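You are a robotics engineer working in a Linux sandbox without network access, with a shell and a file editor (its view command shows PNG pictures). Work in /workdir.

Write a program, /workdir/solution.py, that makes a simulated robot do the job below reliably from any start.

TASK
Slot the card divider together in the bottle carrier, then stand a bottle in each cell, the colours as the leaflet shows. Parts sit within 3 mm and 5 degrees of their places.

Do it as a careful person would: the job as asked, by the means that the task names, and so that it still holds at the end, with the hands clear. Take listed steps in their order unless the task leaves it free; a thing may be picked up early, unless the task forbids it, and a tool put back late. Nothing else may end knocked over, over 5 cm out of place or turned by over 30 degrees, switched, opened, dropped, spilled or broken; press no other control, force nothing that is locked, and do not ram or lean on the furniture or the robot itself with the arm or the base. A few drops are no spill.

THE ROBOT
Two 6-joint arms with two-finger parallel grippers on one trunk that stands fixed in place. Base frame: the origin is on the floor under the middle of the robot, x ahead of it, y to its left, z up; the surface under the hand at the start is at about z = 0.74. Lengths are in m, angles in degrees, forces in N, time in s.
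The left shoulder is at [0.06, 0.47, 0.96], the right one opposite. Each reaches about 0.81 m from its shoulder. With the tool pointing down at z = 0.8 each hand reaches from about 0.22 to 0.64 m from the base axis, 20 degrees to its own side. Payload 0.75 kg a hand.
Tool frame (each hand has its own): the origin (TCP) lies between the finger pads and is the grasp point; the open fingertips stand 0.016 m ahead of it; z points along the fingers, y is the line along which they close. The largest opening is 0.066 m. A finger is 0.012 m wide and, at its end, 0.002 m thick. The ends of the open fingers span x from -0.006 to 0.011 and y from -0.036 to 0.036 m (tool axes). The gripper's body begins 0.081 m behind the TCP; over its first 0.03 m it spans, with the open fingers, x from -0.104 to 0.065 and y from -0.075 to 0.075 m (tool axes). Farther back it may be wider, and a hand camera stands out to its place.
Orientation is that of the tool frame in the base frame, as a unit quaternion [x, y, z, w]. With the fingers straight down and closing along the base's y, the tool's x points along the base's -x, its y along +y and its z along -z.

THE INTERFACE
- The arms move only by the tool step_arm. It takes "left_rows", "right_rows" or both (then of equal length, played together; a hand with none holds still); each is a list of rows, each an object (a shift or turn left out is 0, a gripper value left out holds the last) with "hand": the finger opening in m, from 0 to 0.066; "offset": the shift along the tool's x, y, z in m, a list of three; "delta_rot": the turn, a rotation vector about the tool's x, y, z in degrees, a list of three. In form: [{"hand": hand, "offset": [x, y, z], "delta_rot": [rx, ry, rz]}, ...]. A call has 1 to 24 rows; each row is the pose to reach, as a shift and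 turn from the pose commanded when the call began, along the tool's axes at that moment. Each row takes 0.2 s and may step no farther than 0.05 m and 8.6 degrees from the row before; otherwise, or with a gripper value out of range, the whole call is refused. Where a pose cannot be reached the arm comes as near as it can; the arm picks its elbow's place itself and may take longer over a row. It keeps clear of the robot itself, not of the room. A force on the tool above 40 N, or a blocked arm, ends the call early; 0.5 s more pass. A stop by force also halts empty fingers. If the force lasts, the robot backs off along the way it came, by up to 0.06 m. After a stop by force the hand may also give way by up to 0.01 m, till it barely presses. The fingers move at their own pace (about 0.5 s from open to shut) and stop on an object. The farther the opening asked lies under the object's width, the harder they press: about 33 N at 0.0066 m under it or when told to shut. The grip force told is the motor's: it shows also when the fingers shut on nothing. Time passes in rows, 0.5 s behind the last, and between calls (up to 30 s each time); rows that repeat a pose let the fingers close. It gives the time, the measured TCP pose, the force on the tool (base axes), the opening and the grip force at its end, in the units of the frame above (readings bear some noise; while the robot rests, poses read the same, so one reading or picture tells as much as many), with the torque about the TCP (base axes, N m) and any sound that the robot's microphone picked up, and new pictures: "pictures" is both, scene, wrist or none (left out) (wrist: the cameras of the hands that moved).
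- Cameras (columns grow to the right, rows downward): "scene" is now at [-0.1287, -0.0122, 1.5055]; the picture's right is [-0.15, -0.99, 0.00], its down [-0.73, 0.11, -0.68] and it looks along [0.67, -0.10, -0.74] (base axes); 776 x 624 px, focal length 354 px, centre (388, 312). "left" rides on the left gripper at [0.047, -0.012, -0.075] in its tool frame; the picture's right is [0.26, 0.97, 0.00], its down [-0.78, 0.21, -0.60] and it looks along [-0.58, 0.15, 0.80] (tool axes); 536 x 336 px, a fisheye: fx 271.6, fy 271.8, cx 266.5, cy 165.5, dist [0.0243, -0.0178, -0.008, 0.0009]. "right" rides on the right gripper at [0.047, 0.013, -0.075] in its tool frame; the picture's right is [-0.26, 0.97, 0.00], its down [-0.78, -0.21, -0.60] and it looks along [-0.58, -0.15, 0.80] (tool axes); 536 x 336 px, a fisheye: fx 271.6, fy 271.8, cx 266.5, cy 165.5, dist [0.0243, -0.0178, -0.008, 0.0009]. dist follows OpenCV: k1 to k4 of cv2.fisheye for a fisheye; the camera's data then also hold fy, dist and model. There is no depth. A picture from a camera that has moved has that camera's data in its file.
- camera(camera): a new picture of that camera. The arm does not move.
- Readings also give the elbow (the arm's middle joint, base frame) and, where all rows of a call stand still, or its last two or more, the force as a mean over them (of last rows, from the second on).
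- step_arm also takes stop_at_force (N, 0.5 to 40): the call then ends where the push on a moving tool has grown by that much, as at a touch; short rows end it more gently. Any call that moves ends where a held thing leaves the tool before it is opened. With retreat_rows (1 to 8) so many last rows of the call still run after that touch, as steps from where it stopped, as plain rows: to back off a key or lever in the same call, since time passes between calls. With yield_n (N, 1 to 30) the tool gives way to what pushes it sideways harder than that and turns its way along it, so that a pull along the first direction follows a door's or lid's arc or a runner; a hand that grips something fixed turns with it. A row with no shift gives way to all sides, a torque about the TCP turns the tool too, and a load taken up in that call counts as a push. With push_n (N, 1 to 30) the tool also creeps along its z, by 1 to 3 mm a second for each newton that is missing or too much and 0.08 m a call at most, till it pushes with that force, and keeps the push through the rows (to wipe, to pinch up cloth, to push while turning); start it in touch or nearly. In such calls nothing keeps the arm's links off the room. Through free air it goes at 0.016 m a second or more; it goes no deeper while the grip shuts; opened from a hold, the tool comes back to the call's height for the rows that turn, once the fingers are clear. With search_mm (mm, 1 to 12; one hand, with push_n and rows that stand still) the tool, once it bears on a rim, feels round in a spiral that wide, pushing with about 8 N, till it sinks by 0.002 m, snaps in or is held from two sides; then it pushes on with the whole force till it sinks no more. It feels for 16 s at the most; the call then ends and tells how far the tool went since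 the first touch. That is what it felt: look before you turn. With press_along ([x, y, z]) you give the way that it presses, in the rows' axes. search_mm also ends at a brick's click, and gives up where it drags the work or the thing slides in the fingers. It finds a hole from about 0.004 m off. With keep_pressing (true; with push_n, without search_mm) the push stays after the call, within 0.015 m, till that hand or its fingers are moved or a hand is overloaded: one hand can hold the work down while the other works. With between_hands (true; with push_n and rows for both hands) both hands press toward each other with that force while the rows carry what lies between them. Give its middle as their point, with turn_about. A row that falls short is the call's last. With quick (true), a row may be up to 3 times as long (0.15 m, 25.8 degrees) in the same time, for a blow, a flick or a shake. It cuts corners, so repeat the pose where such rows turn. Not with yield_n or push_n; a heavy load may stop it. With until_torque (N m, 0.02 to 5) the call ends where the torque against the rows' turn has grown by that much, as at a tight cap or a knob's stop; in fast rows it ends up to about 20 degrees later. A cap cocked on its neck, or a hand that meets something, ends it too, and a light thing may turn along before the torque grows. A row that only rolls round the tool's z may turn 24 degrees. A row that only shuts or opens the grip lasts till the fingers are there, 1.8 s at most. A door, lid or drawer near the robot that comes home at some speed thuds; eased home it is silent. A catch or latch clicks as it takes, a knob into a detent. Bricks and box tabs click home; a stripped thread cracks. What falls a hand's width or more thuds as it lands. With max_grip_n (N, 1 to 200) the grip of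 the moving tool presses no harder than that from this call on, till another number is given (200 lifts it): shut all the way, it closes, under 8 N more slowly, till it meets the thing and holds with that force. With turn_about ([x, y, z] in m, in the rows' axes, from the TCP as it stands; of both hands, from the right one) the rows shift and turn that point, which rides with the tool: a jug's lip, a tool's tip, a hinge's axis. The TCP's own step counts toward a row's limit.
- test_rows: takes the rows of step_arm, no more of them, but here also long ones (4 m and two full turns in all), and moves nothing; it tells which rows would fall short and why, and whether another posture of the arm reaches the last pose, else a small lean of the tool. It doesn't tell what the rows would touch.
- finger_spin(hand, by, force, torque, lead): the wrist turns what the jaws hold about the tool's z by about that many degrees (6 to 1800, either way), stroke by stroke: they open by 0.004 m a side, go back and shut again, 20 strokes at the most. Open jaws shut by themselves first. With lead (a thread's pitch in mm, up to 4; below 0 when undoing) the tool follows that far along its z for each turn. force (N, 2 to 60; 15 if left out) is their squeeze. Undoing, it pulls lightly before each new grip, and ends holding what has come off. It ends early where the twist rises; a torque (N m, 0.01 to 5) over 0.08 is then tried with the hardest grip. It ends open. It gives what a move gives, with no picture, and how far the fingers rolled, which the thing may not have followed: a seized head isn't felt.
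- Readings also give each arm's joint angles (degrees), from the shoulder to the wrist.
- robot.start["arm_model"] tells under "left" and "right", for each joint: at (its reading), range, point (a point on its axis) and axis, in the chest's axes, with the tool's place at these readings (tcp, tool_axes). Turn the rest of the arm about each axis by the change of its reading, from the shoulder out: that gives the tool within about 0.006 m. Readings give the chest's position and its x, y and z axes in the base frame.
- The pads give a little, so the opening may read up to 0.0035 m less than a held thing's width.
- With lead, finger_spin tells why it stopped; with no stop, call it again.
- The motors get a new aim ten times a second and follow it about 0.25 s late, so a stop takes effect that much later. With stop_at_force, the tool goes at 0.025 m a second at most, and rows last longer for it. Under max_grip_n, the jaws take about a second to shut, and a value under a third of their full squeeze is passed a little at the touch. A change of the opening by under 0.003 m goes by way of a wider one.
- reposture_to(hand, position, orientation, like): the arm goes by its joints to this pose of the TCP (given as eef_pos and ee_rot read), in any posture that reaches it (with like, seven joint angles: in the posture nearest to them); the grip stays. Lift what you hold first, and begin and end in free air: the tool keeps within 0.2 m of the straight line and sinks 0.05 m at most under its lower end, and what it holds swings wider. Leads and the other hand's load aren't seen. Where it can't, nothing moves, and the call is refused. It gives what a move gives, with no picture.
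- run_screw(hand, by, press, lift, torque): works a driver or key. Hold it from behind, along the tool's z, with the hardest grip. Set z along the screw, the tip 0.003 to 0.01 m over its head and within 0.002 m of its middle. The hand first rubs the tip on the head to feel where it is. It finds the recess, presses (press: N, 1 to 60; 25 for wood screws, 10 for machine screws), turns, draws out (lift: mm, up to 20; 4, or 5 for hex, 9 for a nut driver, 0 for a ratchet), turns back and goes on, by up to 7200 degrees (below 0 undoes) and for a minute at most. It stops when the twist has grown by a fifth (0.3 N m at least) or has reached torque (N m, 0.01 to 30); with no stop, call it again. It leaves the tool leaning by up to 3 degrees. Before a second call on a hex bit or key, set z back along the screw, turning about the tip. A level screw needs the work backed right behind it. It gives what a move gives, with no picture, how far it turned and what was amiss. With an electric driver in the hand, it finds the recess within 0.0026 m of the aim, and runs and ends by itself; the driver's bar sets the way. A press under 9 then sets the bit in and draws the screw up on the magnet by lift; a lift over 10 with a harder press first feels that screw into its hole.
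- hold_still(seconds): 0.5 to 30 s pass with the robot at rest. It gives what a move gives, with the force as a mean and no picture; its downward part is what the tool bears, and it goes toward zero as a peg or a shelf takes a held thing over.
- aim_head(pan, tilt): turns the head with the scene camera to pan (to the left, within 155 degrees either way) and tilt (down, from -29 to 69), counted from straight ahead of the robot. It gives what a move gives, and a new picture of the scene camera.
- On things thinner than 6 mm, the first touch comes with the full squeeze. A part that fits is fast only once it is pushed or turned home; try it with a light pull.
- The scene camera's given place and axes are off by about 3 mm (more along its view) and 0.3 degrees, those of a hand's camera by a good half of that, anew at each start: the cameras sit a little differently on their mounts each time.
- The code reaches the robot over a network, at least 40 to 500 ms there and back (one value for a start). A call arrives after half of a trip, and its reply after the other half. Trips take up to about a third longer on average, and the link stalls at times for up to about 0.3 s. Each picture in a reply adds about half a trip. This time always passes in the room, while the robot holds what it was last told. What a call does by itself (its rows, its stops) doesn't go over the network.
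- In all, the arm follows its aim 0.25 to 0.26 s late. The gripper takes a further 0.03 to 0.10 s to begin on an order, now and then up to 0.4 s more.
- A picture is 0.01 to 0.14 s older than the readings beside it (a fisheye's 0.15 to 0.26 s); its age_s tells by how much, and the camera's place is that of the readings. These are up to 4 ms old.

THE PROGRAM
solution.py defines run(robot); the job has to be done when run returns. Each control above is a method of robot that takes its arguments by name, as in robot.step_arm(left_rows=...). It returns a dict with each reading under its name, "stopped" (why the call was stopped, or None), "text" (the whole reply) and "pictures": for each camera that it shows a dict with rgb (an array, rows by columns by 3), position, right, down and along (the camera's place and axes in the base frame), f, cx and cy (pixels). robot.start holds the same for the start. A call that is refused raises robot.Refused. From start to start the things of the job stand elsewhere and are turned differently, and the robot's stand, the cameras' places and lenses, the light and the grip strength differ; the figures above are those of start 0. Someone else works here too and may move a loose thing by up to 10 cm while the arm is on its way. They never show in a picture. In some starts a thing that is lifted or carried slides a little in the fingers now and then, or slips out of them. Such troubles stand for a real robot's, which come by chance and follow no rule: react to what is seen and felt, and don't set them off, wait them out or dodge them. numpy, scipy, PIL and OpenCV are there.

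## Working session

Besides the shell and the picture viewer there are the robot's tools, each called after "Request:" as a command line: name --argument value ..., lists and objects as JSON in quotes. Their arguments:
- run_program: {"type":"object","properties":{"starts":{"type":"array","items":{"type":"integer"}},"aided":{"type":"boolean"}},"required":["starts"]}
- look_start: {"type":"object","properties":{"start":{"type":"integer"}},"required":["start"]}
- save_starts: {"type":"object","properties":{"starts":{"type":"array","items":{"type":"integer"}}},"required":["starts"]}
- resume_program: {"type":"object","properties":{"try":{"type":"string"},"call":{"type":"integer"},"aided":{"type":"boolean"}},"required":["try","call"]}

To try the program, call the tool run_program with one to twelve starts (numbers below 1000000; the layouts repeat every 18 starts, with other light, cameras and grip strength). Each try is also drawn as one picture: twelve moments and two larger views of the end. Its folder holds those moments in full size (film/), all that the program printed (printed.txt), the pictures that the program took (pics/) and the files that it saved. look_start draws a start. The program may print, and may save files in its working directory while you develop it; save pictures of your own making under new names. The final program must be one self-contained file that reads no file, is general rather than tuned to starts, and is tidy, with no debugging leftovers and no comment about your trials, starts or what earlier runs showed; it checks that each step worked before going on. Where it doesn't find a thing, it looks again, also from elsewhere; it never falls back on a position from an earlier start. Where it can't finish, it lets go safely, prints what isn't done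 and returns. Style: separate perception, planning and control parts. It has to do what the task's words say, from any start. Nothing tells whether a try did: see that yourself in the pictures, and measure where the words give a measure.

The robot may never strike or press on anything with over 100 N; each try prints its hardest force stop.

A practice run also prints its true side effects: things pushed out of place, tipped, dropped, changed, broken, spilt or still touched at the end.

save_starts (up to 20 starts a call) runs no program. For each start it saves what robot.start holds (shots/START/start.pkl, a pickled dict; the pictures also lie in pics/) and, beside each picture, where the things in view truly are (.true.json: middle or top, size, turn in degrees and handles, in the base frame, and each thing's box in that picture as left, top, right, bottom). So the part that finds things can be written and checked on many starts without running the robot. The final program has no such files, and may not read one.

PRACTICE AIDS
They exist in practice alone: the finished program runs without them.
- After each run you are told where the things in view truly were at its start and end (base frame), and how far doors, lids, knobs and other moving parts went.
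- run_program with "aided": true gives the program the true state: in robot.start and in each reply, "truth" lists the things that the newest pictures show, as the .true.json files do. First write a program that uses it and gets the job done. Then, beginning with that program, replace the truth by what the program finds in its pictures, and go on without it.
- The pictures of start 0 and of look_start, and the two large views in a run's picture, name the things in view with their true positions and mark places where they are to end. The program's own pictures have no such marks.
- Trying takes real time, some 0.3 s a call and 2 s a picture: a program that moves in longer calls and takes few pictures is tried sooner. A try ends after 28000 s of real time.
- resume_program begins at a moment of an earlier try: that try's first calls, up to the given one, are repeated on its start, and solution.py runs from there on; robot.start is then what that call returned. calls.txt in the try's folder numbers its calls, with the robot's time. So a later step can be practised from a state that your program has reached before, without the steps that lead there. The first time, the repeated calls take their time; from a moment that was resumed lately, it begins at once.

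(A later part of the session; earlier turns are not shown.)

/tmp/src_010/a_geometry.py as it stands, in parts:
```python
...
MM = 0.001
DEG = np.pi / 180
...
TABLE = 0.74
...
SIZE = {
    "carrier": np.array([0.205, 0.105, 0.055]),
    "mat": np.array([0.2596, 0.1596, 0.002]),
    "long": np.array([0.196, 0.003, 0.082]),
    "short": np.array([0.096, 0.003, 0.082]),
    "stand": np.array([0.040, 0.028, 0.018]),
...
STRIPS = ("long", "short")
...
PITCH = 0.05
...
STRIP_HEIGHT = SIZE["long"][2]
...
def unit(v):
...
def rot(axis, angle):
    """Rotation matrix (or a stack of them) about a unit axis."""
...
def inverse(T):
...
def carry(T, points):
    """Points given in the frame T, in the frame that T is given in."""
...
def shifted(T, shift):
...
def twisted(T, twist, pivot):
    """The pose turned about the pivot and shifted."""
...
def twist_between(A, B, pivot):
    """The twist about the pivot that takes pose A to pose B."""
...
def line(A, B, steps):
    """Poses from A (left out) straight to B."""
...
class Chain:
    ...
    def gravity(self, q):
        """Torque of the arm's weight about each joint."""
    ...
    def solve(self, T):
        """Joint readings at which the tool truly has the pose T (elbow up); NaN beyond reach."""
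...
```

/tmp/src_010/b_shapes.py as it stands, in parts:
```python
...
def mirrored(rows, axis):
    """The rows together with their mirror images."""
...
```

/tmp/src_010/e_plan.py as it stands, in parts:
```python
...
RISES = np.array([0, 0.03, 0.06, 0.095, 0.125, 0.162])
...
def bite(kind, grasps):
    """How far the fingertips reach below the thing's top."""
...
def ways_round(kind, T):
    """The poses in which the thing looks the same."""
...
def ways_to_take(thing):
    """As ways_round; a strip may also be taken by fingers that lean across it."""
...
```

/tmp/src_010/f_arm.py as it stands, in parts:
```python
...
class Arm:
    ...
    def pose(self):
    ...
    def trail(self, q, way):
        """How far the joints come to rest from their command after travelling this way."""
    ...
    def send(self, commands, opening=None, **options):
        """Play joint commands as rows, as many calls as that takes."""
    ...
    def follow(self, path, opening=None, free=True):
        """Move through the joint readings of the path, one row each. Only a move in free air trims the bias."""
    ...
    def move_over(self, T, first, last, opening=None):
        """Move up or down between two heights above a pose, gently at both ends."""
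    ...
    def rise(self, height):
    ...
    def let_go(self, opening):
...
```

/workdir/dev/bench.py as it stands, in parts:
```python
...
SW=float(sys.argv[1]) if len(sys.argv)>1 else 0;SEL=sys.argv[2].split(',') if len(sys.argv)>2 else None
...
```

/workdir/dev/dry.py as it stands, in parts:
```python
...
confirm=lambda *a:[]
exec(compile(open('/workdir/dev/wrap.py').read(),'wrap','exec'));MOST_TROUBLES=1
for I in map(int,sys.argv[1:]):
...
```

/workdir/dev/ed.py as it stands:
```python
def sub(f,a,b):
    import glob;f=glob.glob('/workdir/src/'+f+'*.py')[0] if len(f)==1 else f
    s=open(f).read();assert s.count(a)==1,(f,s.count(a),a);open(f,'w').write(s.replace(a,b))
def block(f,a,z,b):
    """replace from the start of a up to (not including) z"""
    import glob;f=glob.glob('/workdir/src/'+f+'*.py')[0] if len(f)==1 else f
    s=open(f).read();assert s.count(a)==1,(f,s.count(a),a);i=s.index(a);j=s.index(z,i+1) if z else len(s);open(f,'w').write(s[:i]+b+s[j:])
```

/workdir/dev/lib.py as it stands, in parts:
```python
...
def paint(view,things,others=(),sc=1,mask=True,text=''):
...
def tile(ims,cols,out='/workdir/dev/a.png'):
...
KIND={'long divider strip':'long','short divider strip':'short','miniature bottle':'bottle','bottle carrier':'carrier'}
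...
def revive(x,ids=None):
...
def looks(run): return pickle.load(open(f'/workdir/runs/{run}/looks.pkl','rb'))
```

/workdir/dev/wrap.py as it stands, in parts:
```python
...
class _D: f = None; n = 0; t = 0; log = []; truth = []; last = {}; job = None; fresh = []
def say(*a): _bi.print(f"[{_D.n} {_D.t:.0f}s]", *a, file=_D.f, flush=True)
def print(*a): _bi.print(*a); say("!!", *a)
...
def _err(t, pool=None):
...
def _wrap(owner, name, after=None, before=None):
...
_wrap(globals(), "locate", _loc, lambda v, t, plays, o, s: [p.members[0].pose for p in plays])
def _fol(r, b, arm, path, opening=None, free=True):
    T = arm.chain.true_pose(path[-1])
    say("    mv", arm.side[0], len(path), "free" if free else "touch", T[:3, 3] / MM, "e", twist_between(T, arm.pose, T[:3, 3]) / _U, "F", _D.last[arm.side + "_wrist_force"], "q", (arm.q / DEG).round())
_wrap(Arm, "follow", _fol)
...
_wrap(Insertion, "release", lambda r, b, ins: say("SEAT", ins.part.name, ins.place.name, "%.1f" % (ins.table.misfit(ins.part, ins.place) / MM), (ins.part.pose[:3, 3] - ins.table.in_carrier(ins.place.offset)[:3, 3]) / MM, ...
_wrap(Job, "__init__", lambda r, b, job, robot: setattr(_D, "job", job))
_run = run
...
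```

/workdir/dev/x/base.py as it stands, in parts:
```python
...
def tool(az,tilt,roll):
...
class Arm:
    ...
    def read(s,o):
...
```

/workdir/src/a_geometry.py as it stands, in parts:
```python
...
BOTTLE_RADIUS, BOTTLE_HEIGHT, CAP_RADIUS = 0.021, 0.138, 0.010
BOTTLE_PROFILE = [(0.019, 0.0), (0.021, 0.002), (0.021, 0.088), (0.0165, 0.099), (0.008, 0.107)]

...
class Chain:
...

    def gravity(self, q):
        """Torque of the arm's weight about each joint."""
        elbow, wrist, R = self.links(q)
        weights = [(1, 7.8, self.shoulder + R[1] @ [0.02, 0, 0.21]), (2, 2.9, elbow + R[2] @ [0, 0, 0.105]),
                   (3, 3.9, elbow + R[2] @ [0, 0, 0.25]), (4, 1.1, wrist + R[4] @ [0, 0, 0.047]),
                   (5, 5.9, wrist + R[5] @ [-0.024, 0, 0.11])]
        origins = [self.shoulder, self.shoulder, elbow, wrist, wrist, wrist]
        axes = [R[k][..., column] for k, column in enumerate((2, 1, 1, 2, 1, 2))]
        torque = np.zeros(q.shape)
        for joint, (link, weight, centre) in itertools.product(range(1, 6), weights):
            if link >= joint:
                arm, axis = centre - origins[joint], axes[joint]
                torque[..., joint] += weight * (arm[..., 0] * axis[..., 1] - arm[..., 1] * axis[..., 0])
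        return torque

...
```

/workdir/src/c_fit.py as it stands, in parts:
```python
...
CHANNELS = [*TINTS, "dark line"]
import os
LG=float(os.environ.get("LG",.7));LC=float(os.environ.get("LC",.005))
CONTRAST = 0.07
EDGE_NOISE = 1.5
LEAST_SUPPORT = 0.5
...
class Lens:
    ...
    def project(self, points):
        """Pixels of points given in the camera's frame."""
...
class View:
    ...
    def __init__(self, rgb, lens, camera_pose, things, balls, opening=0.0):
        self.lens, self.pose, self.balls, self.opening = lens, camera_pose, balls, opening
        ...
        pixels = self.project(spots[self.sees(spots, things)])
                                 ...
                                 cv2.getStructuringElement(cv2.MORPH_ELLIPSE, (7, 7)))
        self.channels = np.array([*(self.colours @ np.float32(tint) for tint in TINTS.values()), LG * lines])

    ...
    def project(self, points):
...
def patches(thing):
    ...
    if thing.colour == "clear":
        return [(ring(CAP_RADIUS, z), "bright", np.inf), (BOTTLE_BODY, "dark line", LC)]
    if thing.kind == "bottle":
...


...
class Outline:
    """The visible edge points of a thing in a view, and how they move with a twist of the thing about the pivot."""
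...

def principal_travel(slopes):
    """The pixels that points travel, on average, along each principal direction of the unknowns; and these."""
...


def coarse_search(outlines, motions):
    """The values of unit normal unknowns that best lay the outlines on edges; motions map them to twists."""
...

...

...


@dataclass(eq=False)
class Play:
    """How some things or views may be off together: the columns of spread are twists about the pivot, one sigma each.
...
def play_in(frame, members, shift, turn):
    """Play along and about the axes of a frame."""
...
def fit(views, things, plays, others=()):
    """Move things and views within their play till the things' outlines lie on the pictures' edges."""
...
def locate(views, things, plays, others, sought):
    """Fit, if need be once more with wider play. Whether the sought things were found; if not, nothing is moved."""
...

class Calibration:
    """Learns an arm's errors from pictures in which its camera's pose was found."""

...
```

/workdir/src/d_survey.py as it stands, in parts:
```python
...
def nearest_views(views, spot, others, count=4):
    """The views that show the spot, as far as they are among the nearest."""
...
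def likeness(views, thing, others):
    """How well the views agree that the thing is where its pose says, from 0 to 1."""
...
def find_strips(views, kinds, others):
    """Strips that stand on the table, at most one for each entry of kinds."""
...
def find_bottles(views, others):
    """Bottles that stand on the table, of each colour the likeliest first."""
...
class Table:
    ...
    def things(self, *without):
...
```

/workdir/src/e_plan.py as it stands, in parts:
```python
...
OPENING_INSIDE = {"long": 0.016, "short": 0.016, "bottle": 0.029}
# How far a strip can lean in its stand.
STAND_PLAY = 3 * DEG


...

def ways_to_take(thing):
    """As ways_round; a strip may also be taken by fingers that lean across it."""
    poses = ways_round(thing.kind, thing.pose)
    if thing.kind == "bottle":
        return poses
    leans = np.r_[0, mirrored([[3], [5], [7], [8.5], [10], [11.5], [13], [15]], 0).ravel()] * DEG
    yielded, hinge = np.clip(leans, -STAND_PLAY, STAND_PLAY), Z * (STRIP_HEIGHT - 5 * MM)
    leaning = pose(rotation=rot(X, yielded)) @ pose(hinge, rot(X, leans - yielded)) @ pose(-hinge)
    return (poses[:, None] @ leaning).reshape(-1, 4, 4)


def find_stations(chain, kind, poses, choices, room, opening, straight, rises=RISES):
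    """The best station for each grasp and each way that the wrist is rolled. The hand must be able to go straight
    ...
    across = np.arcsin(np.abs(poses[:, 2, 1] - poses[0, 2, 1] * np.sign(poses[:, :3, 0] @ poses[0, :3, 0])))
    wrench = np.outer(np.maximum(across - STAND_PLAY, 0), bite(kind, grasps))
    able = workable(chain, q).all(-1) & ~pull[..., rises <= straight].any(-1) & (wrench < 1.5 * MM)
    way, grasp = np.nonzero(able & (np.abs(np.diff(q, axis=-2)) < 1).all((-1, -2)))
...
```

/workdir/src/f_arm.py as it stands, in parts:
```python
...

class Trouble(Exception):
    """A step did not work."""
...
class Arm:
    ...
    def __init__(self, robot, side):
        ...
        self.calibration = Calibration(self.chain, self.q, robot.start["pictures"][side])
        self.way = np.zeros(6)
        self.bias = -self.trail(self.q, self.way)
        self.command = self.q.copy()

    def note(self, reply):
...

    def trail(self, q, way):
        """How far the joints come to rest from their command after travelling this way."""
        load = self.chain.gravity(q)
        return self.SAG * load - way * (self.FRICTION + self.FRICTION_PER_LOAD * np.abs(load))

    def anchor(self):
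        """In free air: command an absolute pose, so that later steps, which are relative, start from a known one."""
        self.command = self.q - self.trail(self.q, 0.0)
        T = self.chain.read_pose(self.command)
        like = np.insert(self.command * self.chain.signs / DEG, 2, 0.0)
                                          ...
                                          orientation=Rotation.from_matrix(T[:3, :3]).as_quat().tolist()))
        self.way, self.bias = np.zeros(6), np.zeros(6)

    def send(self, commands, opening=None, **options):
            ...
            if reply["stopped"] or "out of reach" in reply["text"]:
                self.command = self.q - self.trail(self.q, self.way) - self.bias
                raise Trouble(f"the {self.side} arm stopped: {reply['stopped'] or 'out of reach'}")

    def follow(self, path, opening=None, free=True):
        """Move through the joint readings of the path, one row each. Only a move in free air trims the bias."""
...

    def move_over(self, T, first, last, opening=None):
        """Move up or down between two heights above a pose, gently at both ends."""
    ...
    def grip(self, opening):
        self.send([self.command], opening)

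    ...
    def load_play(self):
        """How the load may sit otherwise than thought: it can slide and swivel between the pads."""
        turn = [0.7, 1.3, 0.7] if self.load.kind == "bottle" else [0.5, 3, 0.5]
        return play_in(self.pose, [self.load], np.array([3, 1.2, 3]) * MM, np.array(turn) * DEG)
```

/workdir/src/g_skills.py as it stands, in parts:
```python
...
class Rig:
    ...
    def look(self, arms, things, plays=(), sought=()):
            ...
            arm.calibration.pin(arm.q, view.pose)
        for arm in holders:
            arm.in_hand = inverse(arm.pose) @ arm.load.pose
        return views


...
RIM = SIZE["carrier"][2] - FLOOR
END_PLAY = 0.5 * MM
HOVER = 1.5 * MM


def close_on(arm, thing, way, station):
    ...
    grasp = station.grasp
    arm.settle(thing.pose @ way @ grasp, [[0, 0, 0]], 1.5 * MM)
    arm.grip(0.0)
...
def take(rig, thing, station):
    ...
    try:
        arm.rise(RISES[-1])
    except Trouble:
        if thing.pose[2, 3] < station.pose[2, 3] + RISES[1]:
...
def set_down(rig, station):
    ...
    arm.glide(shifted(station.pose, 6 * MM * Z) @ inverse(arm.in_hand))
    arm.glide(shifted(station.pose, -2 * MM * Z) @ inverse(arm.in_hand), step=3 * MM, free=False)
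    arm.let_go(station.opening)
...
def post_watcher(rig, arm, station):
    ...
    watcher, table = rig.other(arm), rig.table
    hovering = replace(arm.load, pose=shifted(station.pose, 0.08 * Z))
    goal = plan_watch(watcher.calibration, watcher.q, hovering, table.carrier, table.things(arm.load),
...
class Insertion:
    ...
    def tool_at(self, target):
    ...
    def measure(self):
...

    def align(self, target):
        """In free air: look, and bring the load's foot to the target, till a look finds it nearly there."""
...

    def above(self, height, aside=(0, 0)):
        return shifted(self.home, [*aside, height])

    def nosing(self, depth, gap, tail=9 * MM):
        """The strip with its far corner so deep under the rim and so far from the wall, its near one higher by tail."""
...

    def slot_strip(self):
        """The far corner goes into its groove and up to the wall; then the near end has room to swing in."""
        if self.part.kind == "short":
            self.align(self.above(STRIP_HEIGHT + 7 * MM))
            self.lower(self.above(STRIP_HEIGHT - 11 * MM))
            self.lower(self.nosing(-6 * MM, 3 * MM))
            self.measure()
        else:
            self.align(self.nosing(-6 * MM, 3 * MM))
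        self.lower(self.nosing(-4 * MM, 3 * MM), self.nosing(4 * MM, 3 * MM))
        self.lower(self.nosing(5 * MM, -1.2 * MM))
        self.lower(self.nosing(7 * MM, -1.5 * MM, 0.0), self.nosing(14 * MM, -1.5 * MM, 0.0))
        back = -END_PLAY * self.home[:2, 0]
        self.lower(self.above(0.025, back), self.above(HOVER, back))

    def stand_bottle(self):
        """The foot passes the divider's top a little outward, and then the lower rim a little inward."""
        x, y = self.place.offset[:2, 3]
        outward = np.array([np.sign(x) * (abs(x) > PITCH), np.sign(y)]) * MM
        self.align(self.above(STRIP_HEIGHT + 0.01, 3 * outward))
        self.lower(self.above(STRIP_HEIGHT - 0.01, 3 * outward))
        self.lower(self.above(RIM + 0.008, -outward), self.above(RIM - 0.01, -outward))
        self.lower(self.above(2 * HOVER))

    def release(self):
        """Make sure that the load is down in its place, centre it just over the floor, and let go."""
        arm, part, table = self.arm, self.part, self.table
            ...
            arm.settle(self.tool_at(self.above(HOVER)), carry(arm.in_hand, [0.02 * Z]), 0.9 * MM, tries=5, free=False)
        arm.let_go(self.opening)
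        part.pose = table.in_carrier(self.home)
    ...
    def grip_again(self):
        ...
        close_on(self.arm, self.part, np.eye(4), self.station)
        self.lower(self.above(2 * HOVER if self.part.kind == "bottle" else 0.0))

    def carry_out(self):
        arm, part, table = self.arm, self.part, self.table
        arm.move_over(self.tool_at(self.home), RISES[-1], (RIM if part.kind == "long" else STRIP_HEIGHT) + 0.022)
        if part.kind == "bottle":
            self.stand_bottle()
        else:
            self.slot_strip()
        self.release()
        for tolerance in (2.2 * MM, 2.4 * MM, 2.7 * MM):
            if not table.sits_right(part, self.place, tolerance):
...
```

View /workdir/dev/a.png

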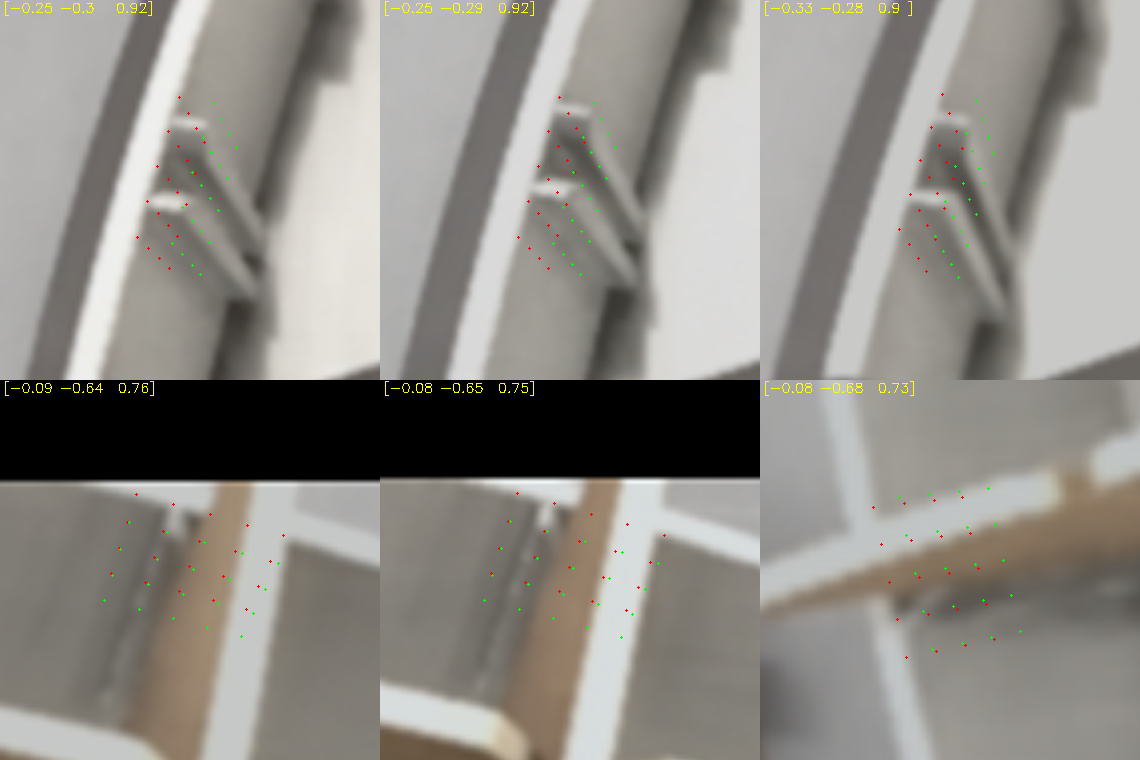

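```bash
cd /workdir/dev && python3 - <<'EOF'
from ed import *
old=open('/tmp/src_010/c_fit.py').read();old=old[old.index('def coarse_search'):old.index('@dataclass(eq=False)\nclass Play')]
block('c','def principal_travel','@dataclass(eq=False)\nclass Play',old)
sub('a','''    def gravity(self, q):
        """Torque of the arm's weight about each joint."""''','''    def gravity(self, q, burden=0.0):
        """Torque about each joint of the arm's weight and of a weight in the fingers."""''')
sub('a','(5, 5.9, wrist + R[5] @ [-0.024, 0, 0.11])]','(5, 5.9, wrist + R[5] @ [-0.024, 0, 0.11]), (5, burden, wrist + R[5] @ [0, 0, self.HAND])]')
sub('a','BOTTLE_PROFILE =','BOTTLE_WEIGHT = 1.1\nBOTTLE_PROFILE =')
sub('f','''        self.way = np.zeros(6)
        self.bias = -self.trail(self.q, self.way)
        self.command = self.q.copy()
''','''        self.command = self.resting_command()
''')
block('f','    def trail(self','    def anchor','''    def trail(self, q, way):
        """How far the joints come to rest from their command after travelling this way."""
        torque = self.chain.gravity(q, BOTTLE_WEIGHT if self.load and self.load.kind == "bottle" else 0.0)
        return self.SAG * torque - way * (self.FRICTION + self.FRICTION_PER_LOAD * np.abs(torque))

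    def resting_command(self):
        return self.q - self.trail(self.q, 0.0)

''')
sub('f','        self.command = self.q - self.trail(self.q, 0.0)\n','        self.command = self.resting_command()\n')
sub('f','        self.way, self.bias = np.zeros(6), np.zeros(6)\n','')
sub('f','self.command = self.q - self.trail(self.q, self.way) - self.bias','self.command = self.resting_command()')
block('f','    def follow(','    def move_over','''    def follow(self, path, opening=None):
        """Move through the joint readings of the path, one row each."""
        if np.isnan(path).any():
            raise Trouble(f"the {self.side} arm does not reach")
        commands, way = [], np.zeros(6)
        for before, q in zip([self.q, *path], path):
            way = np.clip(way + (q - before) / self.REVERSAL, -1, 1)
            commands.append(q - self.trail(q, way))
        low = np.where(np.arange(6) == 2, self.LEAST_ELBOW, self.chain.low + 0.5 * DEG)
        self.send(np.clip(commands, low, self.chain.high - 0.5 * DEG), opening)

    def glide(self, *goals, step=0.012):
        """Move the tool in straight lines through true poses."""
        poses = [self.pose]
        for goal in goals:
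            twist = twist_between(poses[-1], goal, goal[:3, 3])
            rows = int(max(np.linalg.norm(twist[:3]) / step, np.linalg.norm(twist[3:]) / (2 * DEG))) + 1
            poses.extend(line(poses[-1], goal, rows))
        self.follow(self.chain.solve(np.array(poses[1:])))

    def settle(self, goal, point, tolerance, tries=4):
        """Come down to a pose, anew from just above till a point of the tool's frame is where it should be.
        Shorter corrections would get lost in the joints' friction."""
        aim = goal
        for _ in range(tries):
            run_up = [shifted(aim, RUN_UP * Z)] if self.pose[2, 3] < aim[2, 3] + RUN_UP else []
            self.glide(*run_up, aim, step=7 * MM)
            miss = carry(self.pose, point) - carry(goal, point)
            if np.linalg.norm(miss * [1, 1, 0.5]) < tolerance:
                break
            aim = shifted(aim, -LEARNING * miss.clip(-3 * MM, 3 * MM))

''')
sub('f','class Trouble(','''RUN_UP = 9 * MM
# The share of a miss that the next try allows for; the rest is scatter.
LEARNING = 0.35


class Trouble(''')
sub('f','self.send([self.command], opening)','self.send([self.resting_command()], opening)')
sub('f','[0.7, 1.3, 0.7]','[0.7, 1.8, 0.7]')
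EOF
cat p2.py; cd ..; python3 dev/p2.py 5 6 15; sed -n '/PLAN.*long strip/,/!!/p' runs/010_start5/trace.txt | head -12 | cut -c1-220;  grep -A9 "PLAN.*long strip" runs/010_start6/trace.txt | head -24 | cut -c1-200
```

```text
from lib import *
for i in (15,5):
  for dx in (-.004,0,.004,.008):
    st=pickle.load(open(f'/workdir/shots/{i}/start.pkl','rb'));ch=[Chain(s,st) for s in SIDES];A=[t for t in layout(i) if t.kind!='bottle'];car=[t for t in A if t.kind=='carrier'][0]
    t=[t for t in A if t.kind=='long'][0];t.pose=shifted(t.pose,dx*X)
    p=plan_move(ch,t,car.pose@pose(FLOOR*Z),[a for a in A if a is not t])
    if p:s=p[0].start;print(i,dx,lean(s.pose)/DEG,s.grasp[:3,3]/MM,s.joints[[0,1,-1]]/DEG,s.cost,p[1].end.grasp[:3,3]/MM,p[1].end.joints[0]/DEG)
    else:print(i,dx,None)
15 -0.004 8.500000000000002 [-77.51   0.    89.13] [[ -1.81  64.35  31.94 -28.63  76.11 -84.55]
 [ -1.81  63.15  28.59 -28.17  80.11 -86.76]
 [ -1.81  51.61  25.74 -27.76  92.83 -93.51]] 21.59098081648457 [-25.   0.  72.] [30.43 64.92 40.86 49.8  57.03 98.5 ]
15 0 10.000000000000012 [-77.51   0.    89.13] [[ -1.81  63.95  32.89 -28.84  74.31 -83.54]
 [ -1.81  62.64  29.76 -28.32  78.22 -85.73]
 [ -1.81  51.69  25.74 -27.68  91.44 -92.77]] 24.128075741279503 [-25.   0.  72.] [30.43 64.92 40.86 49.8  57.03 98.5 ]
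15 0.004 11.500000000000007 [-77.51   0.    89.13] [[ -1.81  63.59  33.79 -29.09  72.52 -82.52]
 [ -1.81  62.18  30.84 -28.5   76.34 -84.7 ]
 [ -1.81  51.79  25.74 -27.62  90.03 -92.02]] 26.749717056285842 [-25.   0.  72.] [30.43 64.92 40.86 49.8  57.03 98.5 ]
15 0.008 11.500000000000007 [-77.51   0.    89.13] [[ -1.8   65.72  29.53 -28.78  74.38 -83.58]
 [ -1.8   64.72  25.79 -28.24  78.56 -85.91]
 [ -1.8   51.79  25.74 -27.63  90.04 -92.01]] 29.035552325754086 [-25.   0.  72.] [30.43 64.92 40.86 49.8  57.03 98.5 ]
5 -0.004 8.500000000000002 [-77.51   0.    89.13] [[  3.01  64.63  31.38 -29.02  78.66 -80.39]
 [  3.01  63.48  27.93 -28.66  82.7  -82.64]
 [  3.01  51.61  25.74 -28.52  95.05 -89.35]] 21.89651376030107 [-75.   0.  72.] [30.43 64.92 40.86 49.8  57.03 98.5 ]
5 0 10.000000000000012 [-77.51   0.    89.13] [[  3.02  64.22  32.35 -29.32  76.87 -79.35]
 [  3.02  62.95  29.13 -28.89  80.8  -81.58]
 [  3.02  51.69  25.74 -28.55  93.66 -88.61]] 24.376982919745416 [-75.   0.  72.] [30.43 64.92 40.86 49.8  57.03 98.5 ]
5 0.004 11.500000000000007 [-77.51   0.    89.13] [[  3.02  63.85  33.27 -29.65  75.1  -78.3 ]
 [  3.02  62.47  30.25 -29.15  78.93 -80.51]
 [  3.02  51.79  25.74 -28.59  92.26 -87.86]] 26.95692290718585 [-75.   0.  72.] [30.43 64.92 40.86 49.8  57.03 98.5 ]
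5 0.008 11.500000000000007 [-75.47   0.    90.04] [[  0.36  63.57  31.52 -20.86  74.56 -83.83]
 [  0.36  62.75  27.41 -20.45  79.17 -85.61]
 [  0.36  50.57  25.74 -20.09  92.18 -90.42]] 28.258798355378197 [-75.   0.  72.] [30.43 64.92 40.86 49.8  57.03 98.5 ]
[82 184s] PLAN 0.9s ('long strip', array([698.9, 329.3, 740. ]), 'long grooves', [('left', 28, 31.5), ('right', 48, 11.0)])
[84 193s]     mv l 29 free [666.5 405.4 990.8] e [-1.2 -0.3 -1.6  0.3  0.2 -0.3] F [-7.2, -1.1, -0.8] q [  4.  51.  27. -31.  92. -85.]
[86 194s]   look True long strip [0.95] err[ 0.2 -0.8 -0.5] lean 0.0/0 moved [ 0.1  0.1 -0.1  0.   0.   0. ] [-1.6 -1.4  0.   0.   0.   0.3]
[87 198s]     mv l 9 free [690.7 405.4 863.8] e [ 0.   0.2  1.1  0.2  0.  -0. ] F [-0.4, -0.1, 1.3] q [  4.  61.  33. -31.  78. -78.]
[89 199s]   look True long strip [0.92] err[-0.6 -1.4 -0.5] lean 0.0/0 moved [ 0.   0.2 -0.1  0.  -0.1  0. ] [-0.8 -0.6 -0.   0.   0.  -0.1]
[90 201s]     mv l 3 free [690.1 404.8 828.8] e [-0.7 -0.8 -0.  -0.2  0.1  0.2] F [1.4, -0.4, 1.1] q [  4.  62.  37. -32.  74. -76.]
[91 202s]     grip l 0.0 0.0026 e [-0.4 -0.3 -1.2 -0.   0.2 -0. ] F [-4.9, 0.4, 2.3]
[92 204s] STOP/SOUND stopped in row 6 (left hand): the force on the tool passed its limit at 46 N (the readings are from after the stop); the commanded pose is now the measured one []
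[93 205s]     grip l 0.022 0.0219 e [ 0.1  1.1 -1.3  0.4 -0.   0. ] F [1.8, 0.3, 1.0]
[93 205s] !! Trouble: the left arm stopped: stopped in row 6 (left hand): the force on the tool passed its limit at 46 N (the readings are from after the stop); the commanded pose is now the measured one.
[124 271s] PLAN 0.6s ('long strip', array([506.5, 319. , 740. ]), 'long grooves', [('left', 42, 3.7)])
[125 284s]     mv l 12 free [481.5 319.  974. ] e [-1.1 -1.1 -0.8 -0.2 -0.   0.1] F [2.4, -2.3, -0.7] q [-27.  -1. 120.  39.  29. 123.]
[82 186s] PLAN 1.0s ('long strip', array([697.8, 281.3, 740. ]), 'long grooves', [('left', 28, 28.6), ('right', 48, 3.4)])
[84 195s]     mv l 28 free [664.7 359.6 990.8] e [ 1.2  2.   1.  -0.  -0.3  0. ] F [2.2, 0.5, 1.5] q [ -2.  52.  25. -26.  91. -88.]
[86 196s]   look True long strip [0.95] err[-1.  -0.5 -0.5] lean 0.0/0 moved [ 0.1  0.1 -0.   0.   0.   0. ] [-0.5 -1.1  0.   0.   0.   0.1]
[87 199s]     mv l 9 free [690.8 357.7 863.8] e [ 1.4  0.6  2.1  0.1 -0.3  0. ] F [2.4, 0.2, 1.4] q [ -3.  62.  30. -26.  78. -82.]
[89 200s]   look True long strip [0.96] err[-1.5 -0.6 -0.5] lean 0.0/0 moved [ 0.1  0.  -0.1 -0.  -0.   0. ] [-0.5 -0.   0.   0.   0.  -0. ]
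[90 202s]     mv l 4 free [690.3 357.6 828.8] e [-0.5 -0.1 -1.4 -0.   0.   0.2] F [-0.1, -0.3, 1.4] q [ -3.  63.  35. -27.  73. -79.]
[91 203s]     grip l 0.0 0.0024 e [-0.8 -0.2 -0.6 -0.2  0.3 -0. ] F [-5.3, 0.2, 1.2]
[92 205s] STOP/SOUND stopped in row 6 (left hand): the force on the tool passed its limit at 52 N (the readings are from after the stop); the commanded pose is now the measured one []
[93 206s]     grip l 0.022 0.0218 e [-4.4  0.3 -0.4 -0.   1.1 -0.5] F [-5.5, 0.4, -1.0]
[93 206s] !! Trouble: the left arm stopped: stopped in row 6 (left hand): the force on the tool passed its limit at 52 N (the readings are from after the stop); the commanded pose is now the measured 
--
[151 339s] PLAN 0.6s ('long strip', array([698.2, 281.3, 740. ]), 'long grooves', [('left', 28, 28.7), ('right', 48, 3.4)])
[153 362s]     mv l 42 free [664.9 359.6 990.8] e [ 0.5 -1.4 -1.7  0.2  0.1 -0.2] F [-4.3, 1.1, -0.7] q [ -3.  53.  24. -25.  92. -89.]
[155 363s]   look True long strip [0.96] err[-1.9 -0.5 -0.5] lean 0.0/0 moved [ 0.1  0.  -0.   0.   0.   0. ] [-0.8 -1.   0.   0.   0.   0.1]
[156 366s]     mv l 9 free [690.9 357.8 863.8] e [-0.9 -0.1  0.3 -0.1 -0.1 -0. ] F [-4.0, 0.9, 0.7] q [ -3.  61.  32. -26.  77. -81.]
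[158 368s]   look True long strip [0.89] err[-2.  -0.4 -0.5] lean 0.0/0 moved [-0.   0.  -0.1  0.  -0.   0. ] [-0.1  0.1  0.   0.   0.  -0.1]
[159 370s]     mv l 3 free [690.9 357.9 828.8] e [-0.6 -0.   1.3 -0.   0.2 -0.1] F [-1.2, 0.1, 1.4] q [ -3.  64.  33. -27.  74. -79.]
[160 371s]     grip l 0.0 0.0023 e [ 0.8  0.3 -0.4 -0.1 -0.2  0.2] F [3.3, 0.8, 5.8]
[161 374s]     mv l 11 free [664.8 359.  991.7] e [ 1.9  0.1  3.6  0.1 -0.7 -0.1] F [4.8, -0.1, -0.7] q [ -3.  53.  23. -26.  92. -89.]
[161 374s] PLAN 0.4s ('long strip', array([683.5, 281.4, 906.8]), 'long grooves', [('left', 28, 0.4), ('right', 48, 3.4)])
[162 378s]     mv l 15 free [ 420.   127.8 1062. ] e [ 1.5  0.1  0.8 -0.  -0.4  0. ] F [4.0, -3.5, 0.7] q [ -36.   14.   76.  -21.   74. -118.]
[163 380s]     mv l 5 free [ 420.   127.8 1002. ] e [-0.3 -0.7 -0.8  0.  -0.2 -0. ] F [0.8, -0.4, 0.3] q [ -36.   15.   86.  -23.   64. -113.]
[165 387s]     mv r 26 free [ 420.   25. 1044.] e [-2.1  0.1  0.6  0.  -0.1  0.1] F [-3.7, -3.2, -1.8] q [ 44.  28.  66.  41.  56. 120.]
[168 388s]   look True long strip [0.91, 0.89] err[ 0.1 -0.5  0.7] lean 1.0/1 moved [-0.2 -0.2  0.   0.  -0.   0. ] [ 0.3  0.1 -0.   0.   0.  -0. ] [ 0.1  1.4  0.5  1.   0.  -0.2]
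```

```bash
cd /workdir/dev && python3 - <<'EOF'
from ed import *
sub('e','''# How far a strip can lean in its stand.
STAND_PLAY = 3 * DEG
''','')
block('e','def ways_to_take','def find_stations','''def ways_to_take(thing):
    """As ways_round; a strip may also be taken by fingers that lean across it. These aim a little beyond the strip,
    since it pushes them back and would bind in its stand if it leaned with them."""
    poses = ways_round(thing.kind, thing.pose)
    if thing.kind == "bottle":
        return poses
    leans = np.r_[0, mirrored(np.arange(3, 19, 1.5)[:, None], 0).ravel()] * DEG
    hinge = Z * (STRIP_HEIGHT + 5 * MM)
    return (poses[:, None] @ pose(hinge, rot(X, leans)) @ pose(-hinge)).reshape(-1, 4, 4)


''')
sub('e','np.outer(np.maximum(across - STAND_PLAY, 0), bite(kind, grasps))','np.outer(across, bite(kind, grasps))')
sub('e','(wrench < 1.5 * MM)','(wrench < 2.3 * MM)')
sub('c','import os\nLG=float(os.environ.get("LG",.7));LC=float(os.environ.get("LC",.005))\n','')
sub('c','LG * lines','0.7 * lines');sub('c','"dark line", LC','"dark line", 5 * MM')
sub('c','class Calibration:','''def find_swivel(views, bottle, tool, others):
    """If the glass of a held bottle is in sight but not where it is thought to be, try how far it has swung."""
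    def glass_hits(thing):
        outlines = [Outline(view, thing, others, thing.top) for view in views]
        return np.concatenate([outline.hits()[outline.patch == 1] for outline in outlines])

    hits = glass_hits(bottle)
    if len(hits) < 6 or hits.mean() > 0.6:
        return
    best, start = hits.sum() + 2, replace(bottle)
    for angle in np.arange(-24, 25, 3) * DEG:
        swung = replace(start, pose=twisted(start.pose, np.r_[0, 0, 0, angle * tool[:3, 1]], start.top))
        fit(views, [swung], [play_in(tool, [swung], np.array([2, 1, 2]) * MM, np.array([0.7, 1.2, 0.7]) * DEG)], others)
        hits = glass_hits(swung)
        merit = hits.sum() - abs(angle) / (8 * DEG)
        if merit > best and hits.mean() > LEAST_SUPPORT:
            best, bottle.pose = merit, swung.pose


class Calibration:''')
sub('g','''        for arm in holders:
            arm.in_hand''','''        for arm in holders:
            if arm.load.kind == "bottle" and len(views) > 1 and arm.load.pose[2, 3] > TABLE + STRIP_HEIGHT:
                find_swivel(views, arm.load, arm.pose, self.table.things(arm.load))
            arm.in_hand''')
sub('g','arm.settle(thing.pose @ way @ grasp, [[0, 0, 0]], 1.5 * MM)','arm.settle(thing.pose @ way @ grasp, np.zeros(3), 1.8 * MM)')
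sub('g','''        arm.rise(RISES[-1])
    except''','''        if thing.kind in STRIPS:
            arm.glide(shifted(arm.pose, RISES[1] * Z), step=5 * MM)
        arm.rise(station.pose[2, 3] + RISES[-1] - thing.pose[2, 3])
    except''')
sub('g',', step=3 * MM, free=False)',', step=3 * MM)')
block('g','    def align(self','    def above','''    def miss(self, target):
        """How far the ends of the load's foot are from where the target has them, along the carrier's axes."""
        foot = np.outer([-0.5, 0.5], X * SIZE[self.part.kind][0])
        return carry(inverse(self.table.carrier.pose) @ self.part.pose, foot) - carry(target, foot)

    def align(self, target):
        """In free air: look, and bring the load to the target, till a look finds it nearly there."""
        for _ in range(4):
            self.measure()
            if np.abs(self.miss(target) * [1, 1, 0.2]).max() < 4 * MM:
                return
            self.arm.glide(self.tool_at(target))
        raise Trouble(f"the {self.part.name} does not come to rest over the {self.place.name}")

    def lower(self, start, *targets):
        """Go through the targets; where the load does not get there, go back to the start and try again."""
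        allowance = np.zeros(3)
        for _ in range(4):
            self.arm.glide(*(self.tool_at(shifted(T, allowance)) for T in (start, *targets)), step=5 * MM)
            miss = self.miss(targets[-1])
            if max(np.abs(miss[:, :2]).max(), miss[:, 2].max()) < HELD_UP:
                return
            allowance[:2] -= LEARNING * miss[:, :2].mean(0).clip(-3 * MM, 3 * MM)
        raise Trouble(f"the {self.part.name} is blocked on its way into the {self.place.name}")

    def descend(self, start, *stages):
        """Lower by stages, each of which ends shortly past an edge that the load may meet."""
        for stage in stages:
            self.lower(start, *stage)
            start = stage[-1]

''')
sub('g','HOVER = 1.5 * MM\n','HOVER = 1.5 * MM\nHELD_UP = 3.6 * MM\n')
sub('g','tail=9 * MM','tail=10 * MM')
block('g','    def slot_strip','    def release','''    def slot_strip(self):
        """The far corner goes into its groove and up to the wall; then the near end has room to swing in."""
        poised = self.nosing(-5 * MM, 2.3 * MM)
        if self.part.kind == "short":
            over_slot = self.above(STRIP_HEIGHT + 6 * MM)
            self.align(over_slot)
            self.descend(over_slot, [self.above(STRIP_HEIGHT - 9 * MM)], [poised])
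            self.measure()
        else:
            self.align(poised)
        back = -END_PLAY * self.home[:2, 0]
        self.descend(poised, [self.nosing(3 * MM, 2.3 * MM), self.nosing(6 * MM, -1.3 * MM)],
                     [self.nosing(7 * MM, -1.5 * MM, 0.0)],
                     [self.nosing(14 * MM, -1.5 * MM, 0.0), self.above(0.025, back), self.above(HOVER, back)])

    def stand_bottle(self):
        """The foot passes the divider's top a little outward, and then the lower rim along the divider."""
        x, y = self.place.offset[:2, 3]
        outward = np.array([np.sign(x) * (abs(x) > PITCH), np.sign(y)]) * MM
        poised = self.above(STRIP_HEIGHT + 0.01, 3 * outward)
        self.align(poised)
        self.descend(poised, [self.above(STRIP_HEIGHT - 7 * MM, 3 * outward)],
                     [self.above(RIM + 8 * MM, -2.2 * outward), self.above(RIM - 7 * MM, -2.2 * outward)],
                     [self.above(HOVER + RUN_UP + 3 * MM)])

''')
block('g','    def release','        arm.let_go(self.opening)','''    def check_depth(self):
        self.measure()
        miss = self.miss(self.home)
        if np.abs(miss[:, :2]).max() > 7 * MM or miss[:, 2].max() > (0.022 if self.part.kind == "bottle" else 7 * MM):
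            raise Trouble(f"the {self.part.name} has not gone home in the {self.place.name}")

    def release(self):
        """Let go of the load, a bottle centred just over the floor, and see how it sits."""
        arm, part, table = self.arm, self.part, self.table
        if part.kind == "bottle":
            arm.settle(self.tool_at(self.above(HOVER)), carry(arm.in_hand, 0.02 * Z), 1.1 * MM, tries=6)
''')
sub('g','''        self.lower(self.above(2 * HOVER if self.part.kind == "bottle" else 0.0))
''','''        if self.part.kind in STRIPS:
            self.lower(self.above(2 * HOVER), self.home)
''')
sub('g','''        arm.move_over(self.tool_at(self.home), RISES[-1], (RIM if part.kind == "long" else STRIP_HEIGHT) + 0.022)
''','''        arm.move_over(self.tool_at(self.home), RISES[-1], FIRST_LOOK[part.kind])
''')
sub('g','HELD_UP = 3.6 * MM\n','HELD_UP = 3.6 * MM\n# How high over its place a load is first looked at.\nFIRST_LOOK = {"long": 0.073, "short": 0.104, "bottle": 0.125}\n')
sub('g','''            self.slot_strip()
        self.release()''','''            self.slot_strip()
        self.check_depth()
        self.release()''')
sub('g','shifted(station.pose, 0.08 * Z))','shifted(station.pose, max(FIRST_LOOK[arm.load.kind] - 0.025, 0.08) * Z))')
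w='/workdir/dev/wrap.py'
sub(w,', opening=None, free=True):',', opening=None):');sub(w,'"free" if free else "touch", ','')
sub(w,'_wrap(Job, "__init__"','''_wrap(globals(), "find_swivel", lambda r, b, v, t, *a: b is not t.pose and say("  SWIVEL", twist_between(b, t.pose, t.top) / _U, _err(t)), lambda v, t, *a: t.pose)
_wrap(Insertion, "miss", lambda r, b, *a: say("      miss", *(r / MM)))
_wrap(Insertion, "lower", lambda r, b, ins, *a: _D.n - b > 1 and say("RETRIES", ins.part.kind, _D.n - b - 1, round(a[-1][2, 3] / MM)), lambda *a: _D.n)
_wrap(Job, "__init__"''')
EOF
cat > bench_hook.py <<'EOF'
if held and b.kind=='bottle':
    lp=plays[-1];tool=pose(lp.pivot,unit(lp.spread[:3,:3].T).T)
    if SW: b.pose=twisted(b.pose,unit(lp.spread[:,4])*SW*DEG*(-1)**e['n'],lp.pivot)
    lp.spread[:,4]=unit(lp.spread[:,4])*1.8*DEG
ok=locate(views,things,plays,others,sought)
if cls=='hover' and b.kind=='bottle':
    oo=list(others);oo.remove(b);find_swivel(views,b,tool,oo)
EOF
export OMP_NUM_THREADS=1; for sw in 0 5 12; do NB=9 python3 bench.py $sw bottle | grep hover; done; cd ..; python3 dev/p2.py | grep -v "^ " | cut -c1-60
```

```text
hover   amber n 24 xy 1.01/2.7 z 0.7/1.7 tilt 0.6/2.0 fail 0 sup 0.75 0.68 1 10:469(3,0,2)
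hover   blue  n 21 xy 1.30/2.0 z 0.8/3.7 tilt 0.6/1.4 fail 0 sup 0.76 0.71 0
hover   clear n 26 xy 1.27/2.3 z 0.6/1.5 tilt 0.5/1.3 fail 0 sup 0.79 0.68 0
hover   green n 20 xy 0.90/1.7 z 0.5/1.6 tilt 0.5/0.9 fail 0 sup 0.71 0.80 0
hover   amber n 24 xy 1.22/4.1 z 0.6/1.8 tilt 0.6/1.7 fail 0 sup 0.74 0.68 1 10:475(4,0,2)
hover   blue  n 21 xy 1.28/2.2 z 0.8/2.7 tilt 0.5/1.5 fail 0 sup 0.77 0.71 0
hover   clear n 26 xy 2.18/5.7 z 0.6/1.5 tilt 1.0/5.2 fail 0 sup 0.80 0.65 4 10:593(5,0,5) 10:598(6,1,5) 11:601(3,1,0) 8:593(4,1,2)
hover   green n 20 xy 0.98/2.1 z 0.5/1.6 tilt 0.6/3.1 fail 0 sup 0.69 0.80 1 8:506(1,1,3)
hover   amber n 24 xy 1.59/4.4 z 1.0/4.6 tilt 1.5/7.1 fail 0 sup 0.61 0.68 8 10:326(3,1,7) 10:331(1,2,3) 10:475(4,0,2) 11:353(2,5,2) 7:317(1,2,3) 7:340(2,1,5) 7:509(2,1,3) 9:283(3,0,3)
hover   blue  n 21 xy 2.50/6.3 z 1.2/2.3 tilt 1.7/4.7 fail 0 sup 0.54 0.67 8 10:440(1,2,5) 11:419(6,0,4) 11:543(4,2,3) 11:549(3,2,2) 6:481(0,1,3) 7:440(2,2,4) 8:555(5,1,4) 8:561(5,1,2)
hover   clear n 26 xy 11.18/33.0 z 1.2/7.1 tilt 3.1/11.9 fail 0 sup 0.77 0.52 9 0:348(33,4,3) 0:354(32,7,2) 10:593(13,2,12) 10:598(14,1,12) 7:376(13,0,10) 7:626(12,2,11) 8:364(14,0,12) 8:593(3,1,1) 9:554(15,1,12)
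hover   green n 20 xy 1.30/2.9 z 0.8/2.0 tilt 1.5/6.3 fail 0 sup 0.53 0.76 5 10:511(3,2,6) 11:489(3,2,4) 11:493(2,2,3) 7:560(1,1,3) 8:506(1,1,4)
15 -0.004 10.499999999999991 [-77.51   0.    89.13] [[ -1.81
15 0 11.999999999999986 [-77.51   0.    89.13] [[ -1.81  63.
15 0.004 13.50000000000001 [-77.51   0.    89.13] [[ -1.81  
15 0.008 13.50000000000001 [-77.51   0.    89.13] [[ -1.8   
5 -0.004 10.499999999999991 [-77.51   0.    89.13] [[  3.02 
5 0 11.999999999999986 [-77.51   0.    89.13] [[  3.02  64.1
5 0.004 11.999999999999986 [-75.47   0.    90.04] [[  0.36  
5 0.008 13.50000000000001 [-75.47   0.    90.04] [[  0.36  6
```

```bash
cd /workdir/dev && python3 - <<'EOF'
from ed import *
sub('c','best, start = hits.sum() + 2,','best, start = 1.15 * hits.sum() + 2,')
EOF
cat > s1.py <<'EOF'
"""s1.py RUN...: redo the stored surveys; lists misses and false finds"""
from lib import *
import os
V=os.environ.get('V')
for run in sys.argv[1:]:
  for e in looks(run):
    if e['what']!='parts' or (os.environ.get('N') and e['n']!=int(os.environ['N'])):continue
    views,others,scene=revive(e['args']);truth={}
    for t in e['truth']:
        if t['name'] in KIND and 'carr' not in t['name']:truth[tuple(np.round(t['centre'],2))]=t
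    t0=time.time();strips=find_strips(views,['long']+['short']*3,others);found=strips+find_bottles(views,others+strips);out=[];left=dict(truth)
    for p in found:
        k=[k for k,t in truth.items() if KIND[t['name']]==p.kind and np.linalg.norm(p.pose[:2,3]-t['centre'][:2])<.01]
        for x in k:left.pop(x,0)
        out.append('%s%s %.2f'%('' if k else 'FALSE%s '%p.pose[:2,3],p.colour or p.kind,likeness(nearest_views(views,p.top,others),p,others+found)))
    print(run,e['n'],len(views),'%.0fs'%(time.time()-t0),*out,'MISSED' if left else '',*[(t['name'],t['centre']) for t in left.values()],sep=', ')
    if V:
        x,y,z=map(float,V.split(','));ims=[]
        for v in nearest_views(views,np.array([x,y,z]),others,7)+[scene]:
            im=paint(v,found,others,2);c=(v.project(np.array([x,y,z]))*2).astype(int);a=np.clip(c[0]-150,0,im.shape[1]-300);b=np.clip(c[1]-150,0,im.shape[0]-300);ims.append(im[b:b+300,a:a+300])
        tile(ims,4)
EOF
export OMP_NUM_THREADS=1; python3 s1.py 010_start5 010_start6 & N=113 V=.212,-.419,.878 python3 s1.py 010_start4; wait
```

```text
010_start4, 113, 32, 13s, long 0.81, short 0.90, short 0.89, short 0.80, blue 0.64, blue 0.65, amber 0.68, amber 0.63, green 0.70, green 0.70, clear 0.61, MISSED, ('miniature bottle', [0.299, -0.018, 0.809])
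010_start5, 61, 17, 10s, long 0.76, short 0.80, short 0.77, short 0.77, blue 0.74, blue 0.74, amber 0.76, amber 0.77, green 0.78, green 0.73, clear 0.65, clear 0.61, 
010_start5, 124, 7, 7s, FALSE[0.51 0.32] long 0.59, short 0.91, short 0.87, FALSE[0.7  0.28] short 0.68, blue 0.73, blue 0.72, amber 0.74, amber 0.64, green 0.66, green 0.61, clear 0.88, clear 0.77, FALSE[ 0.69 -0.18] clear 0.60, MISSED, ('long divider strip', [0.69, 0.329, 0.781]), ('short divider strip', [0.55, 0.32, 0.781]), ('miniature bottle', [0.527, -0.149, 0.809]), ('miniature bottle', [0.525, -0.15, 0.971]), ('long divider strip', [0.687, 0.329, 0.786])
010_start5, 155, 7, 6s, FALSE[0.51 0.39] long 0.67, short 0.94, short 0.89, FALSE[0.7  0.38] short 0.77, blue 0.72, blue 0.67, amber 0.76, amber 0.74, green 0.83, green 0.77, clear 0.80, clear 0.64, MISSED, ('long divider strip', [0.69, 0.329, 0.781]), ('short divider strip', [0.55, 0.39, 0.781]), ('miniature bottle', [0.527, -0.149, 0.809]), ('miniature bottle', [0.525, -0.15, 0.971]), ('long divider strip', [0.687, 0.329, 0.786])
010_start6, 60, 17, 8s, long 0.78, short 0.85, short 0.79, short 0.76, blue 0.75, blue 0.72, amber 0.77, amber 0.71, green 0.78, green 0.73, clear 0.87, clear 0.75, 
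010_start6, 126, 7, 7s, long 0.78, short 0.93, short 0.87, short 0.88, blue 0.78, blue 0.77, amber 0.92, amber 0.69, green 0.69, green 0.66, clear 0.88, clear 0.77, MISSED, ('miniature bottle', [0.556, -0.206, 0.809]), ('miniature bottle', [0.554, -0.206, 0.967]), ('miniature bottle', [0.554, -0.205, 0.97]), ('miniature bottle', [0.29, 0.091, 0.969])
010_start6, 151, 14, 11s, long 0.84, short 0.93, short 0.88, short 0.90, blue 0.77, blue 0.76, amber 0.78, amber 0.80, green 0.73, green 0.68, clear 0.92, clear 0.91, MISSED, ('miniature bottle', [0.556, -0.206, 0.809]), ('miniature bottle', [0.554, -0.206, 0.967]), ('miniature bottle', [0.554, -0.205, 0.97]), ('miniature bottle', [0.29, 0.091, 0.969])
010_start6, 585, 7, 6s, blue 0.73, clear 0.77, MISSED, ('short divider strip', [0.567, 0.0, 0.787]), ('short divider strip', [0.567, 0.05, 0.787]), ('short divider strip', [0.567, -0.049, 0.787]), ('miniature bottle', [0.541, 0.077, 0.815]), ('miniature bottle', [0.543, 0.026, 0.815]), ('miniature bottle', [0.436, -0.442, 0.809]), ('miniature bottle', [0.511, -0.284, 0.809]), ('miniature bottle', [0.542, -0.024, 0.815]), ('miniature bottle', [0.542, -0.073, 0.815]), ('miniature bottle', [0.509, -0.285, 0.968]), ('miniature bottle', [0.353, -0.088, 0.966]), ('miniature bottle', [0.35, -0.09, 0.838]), ('miniature bottle', [0.353, -0.09, 0.809]), ('miniature bottle', [0.575, 0.038, 0.975]), ('miniature bottle', [0.576, 0.038, 0.975]), ('miniature bottle', [0.593, 0.027, 0.918]), ('miniature bottle', [0.594, 0.026, 0.904]), ('miniature bottle', [0.596, 0.025, 0.905]), ('miniature bottle', [0.595, 0.025, 0.886]), ('miniature bottle', [0.591, 0.023, 0.857]), ('miniature bottle', [0.592, 0.025, 0.82]), ('miniature bottle', [0.592, 0.027, 0.815])
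010_start6, 611, 14, 8s, blue 0.74, green 0.65, clear 0.92, MISSED, ('short divider strip', [0.567, 0.0, 0.787]), ('short divider strip', [0.567, 0.05, 0.787]), ('short divider strip', [0.567, -0.049, 0.787]), ('miniature bottle', [0.541, 0.077, 0.815]), ('miniature bottle', [0.543, 0.026, 0.815]), ('miniature bottle', [0.353, -0.09, 0.809]), ('miniature bottle', [0.542, -0.024, 0.815]), ('miniature bottle', [0.542, -0.073, 0.815]), ('miniature bottle', [0.353, -0.088, 0.966]), ('miniature bottle', [0.575, 0.038, 0.975]), ('miniature bottle', [0.576, 0.038, 0.975]), ('miniature bottle', [0.593, 0.027, 0.918]), ('miniature bottle', [0.594, 0.026, 0.904]), ('miniature bottle', [0.596, 0.025, 0.905]), ('miniature bottle', [0.595, 0.025, 0.886]), ('miniature bottle', [0.591, 0.023, 0.857]), ('miniature bottle', [0.592, 0.025, 0.82]), ('miniature bottle', [0.592, 0.027, 0.815])
010_start6, 639, 7, 6s, blue 0.71, green 0.70, clear 0.89, MISSED, ('short divider strip', [0.567, 0.0, 0.787]), ('short divider strip', [0.567, 0.05, 0.787]), ('short divider strip', [0.567, -0.049, 0.787]), ('miniature bottle', [0.541, 0.077, 0.815]), ('miniature bottle', [0.543, 0.026, 0.815]), ('miniature bottle', [0.592, 0.027, 0.815]), ('miniature bottle', [0.542, -0.024, 0.815]), ('miniature bottle', [0.542, -0.073, 0.815])
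```

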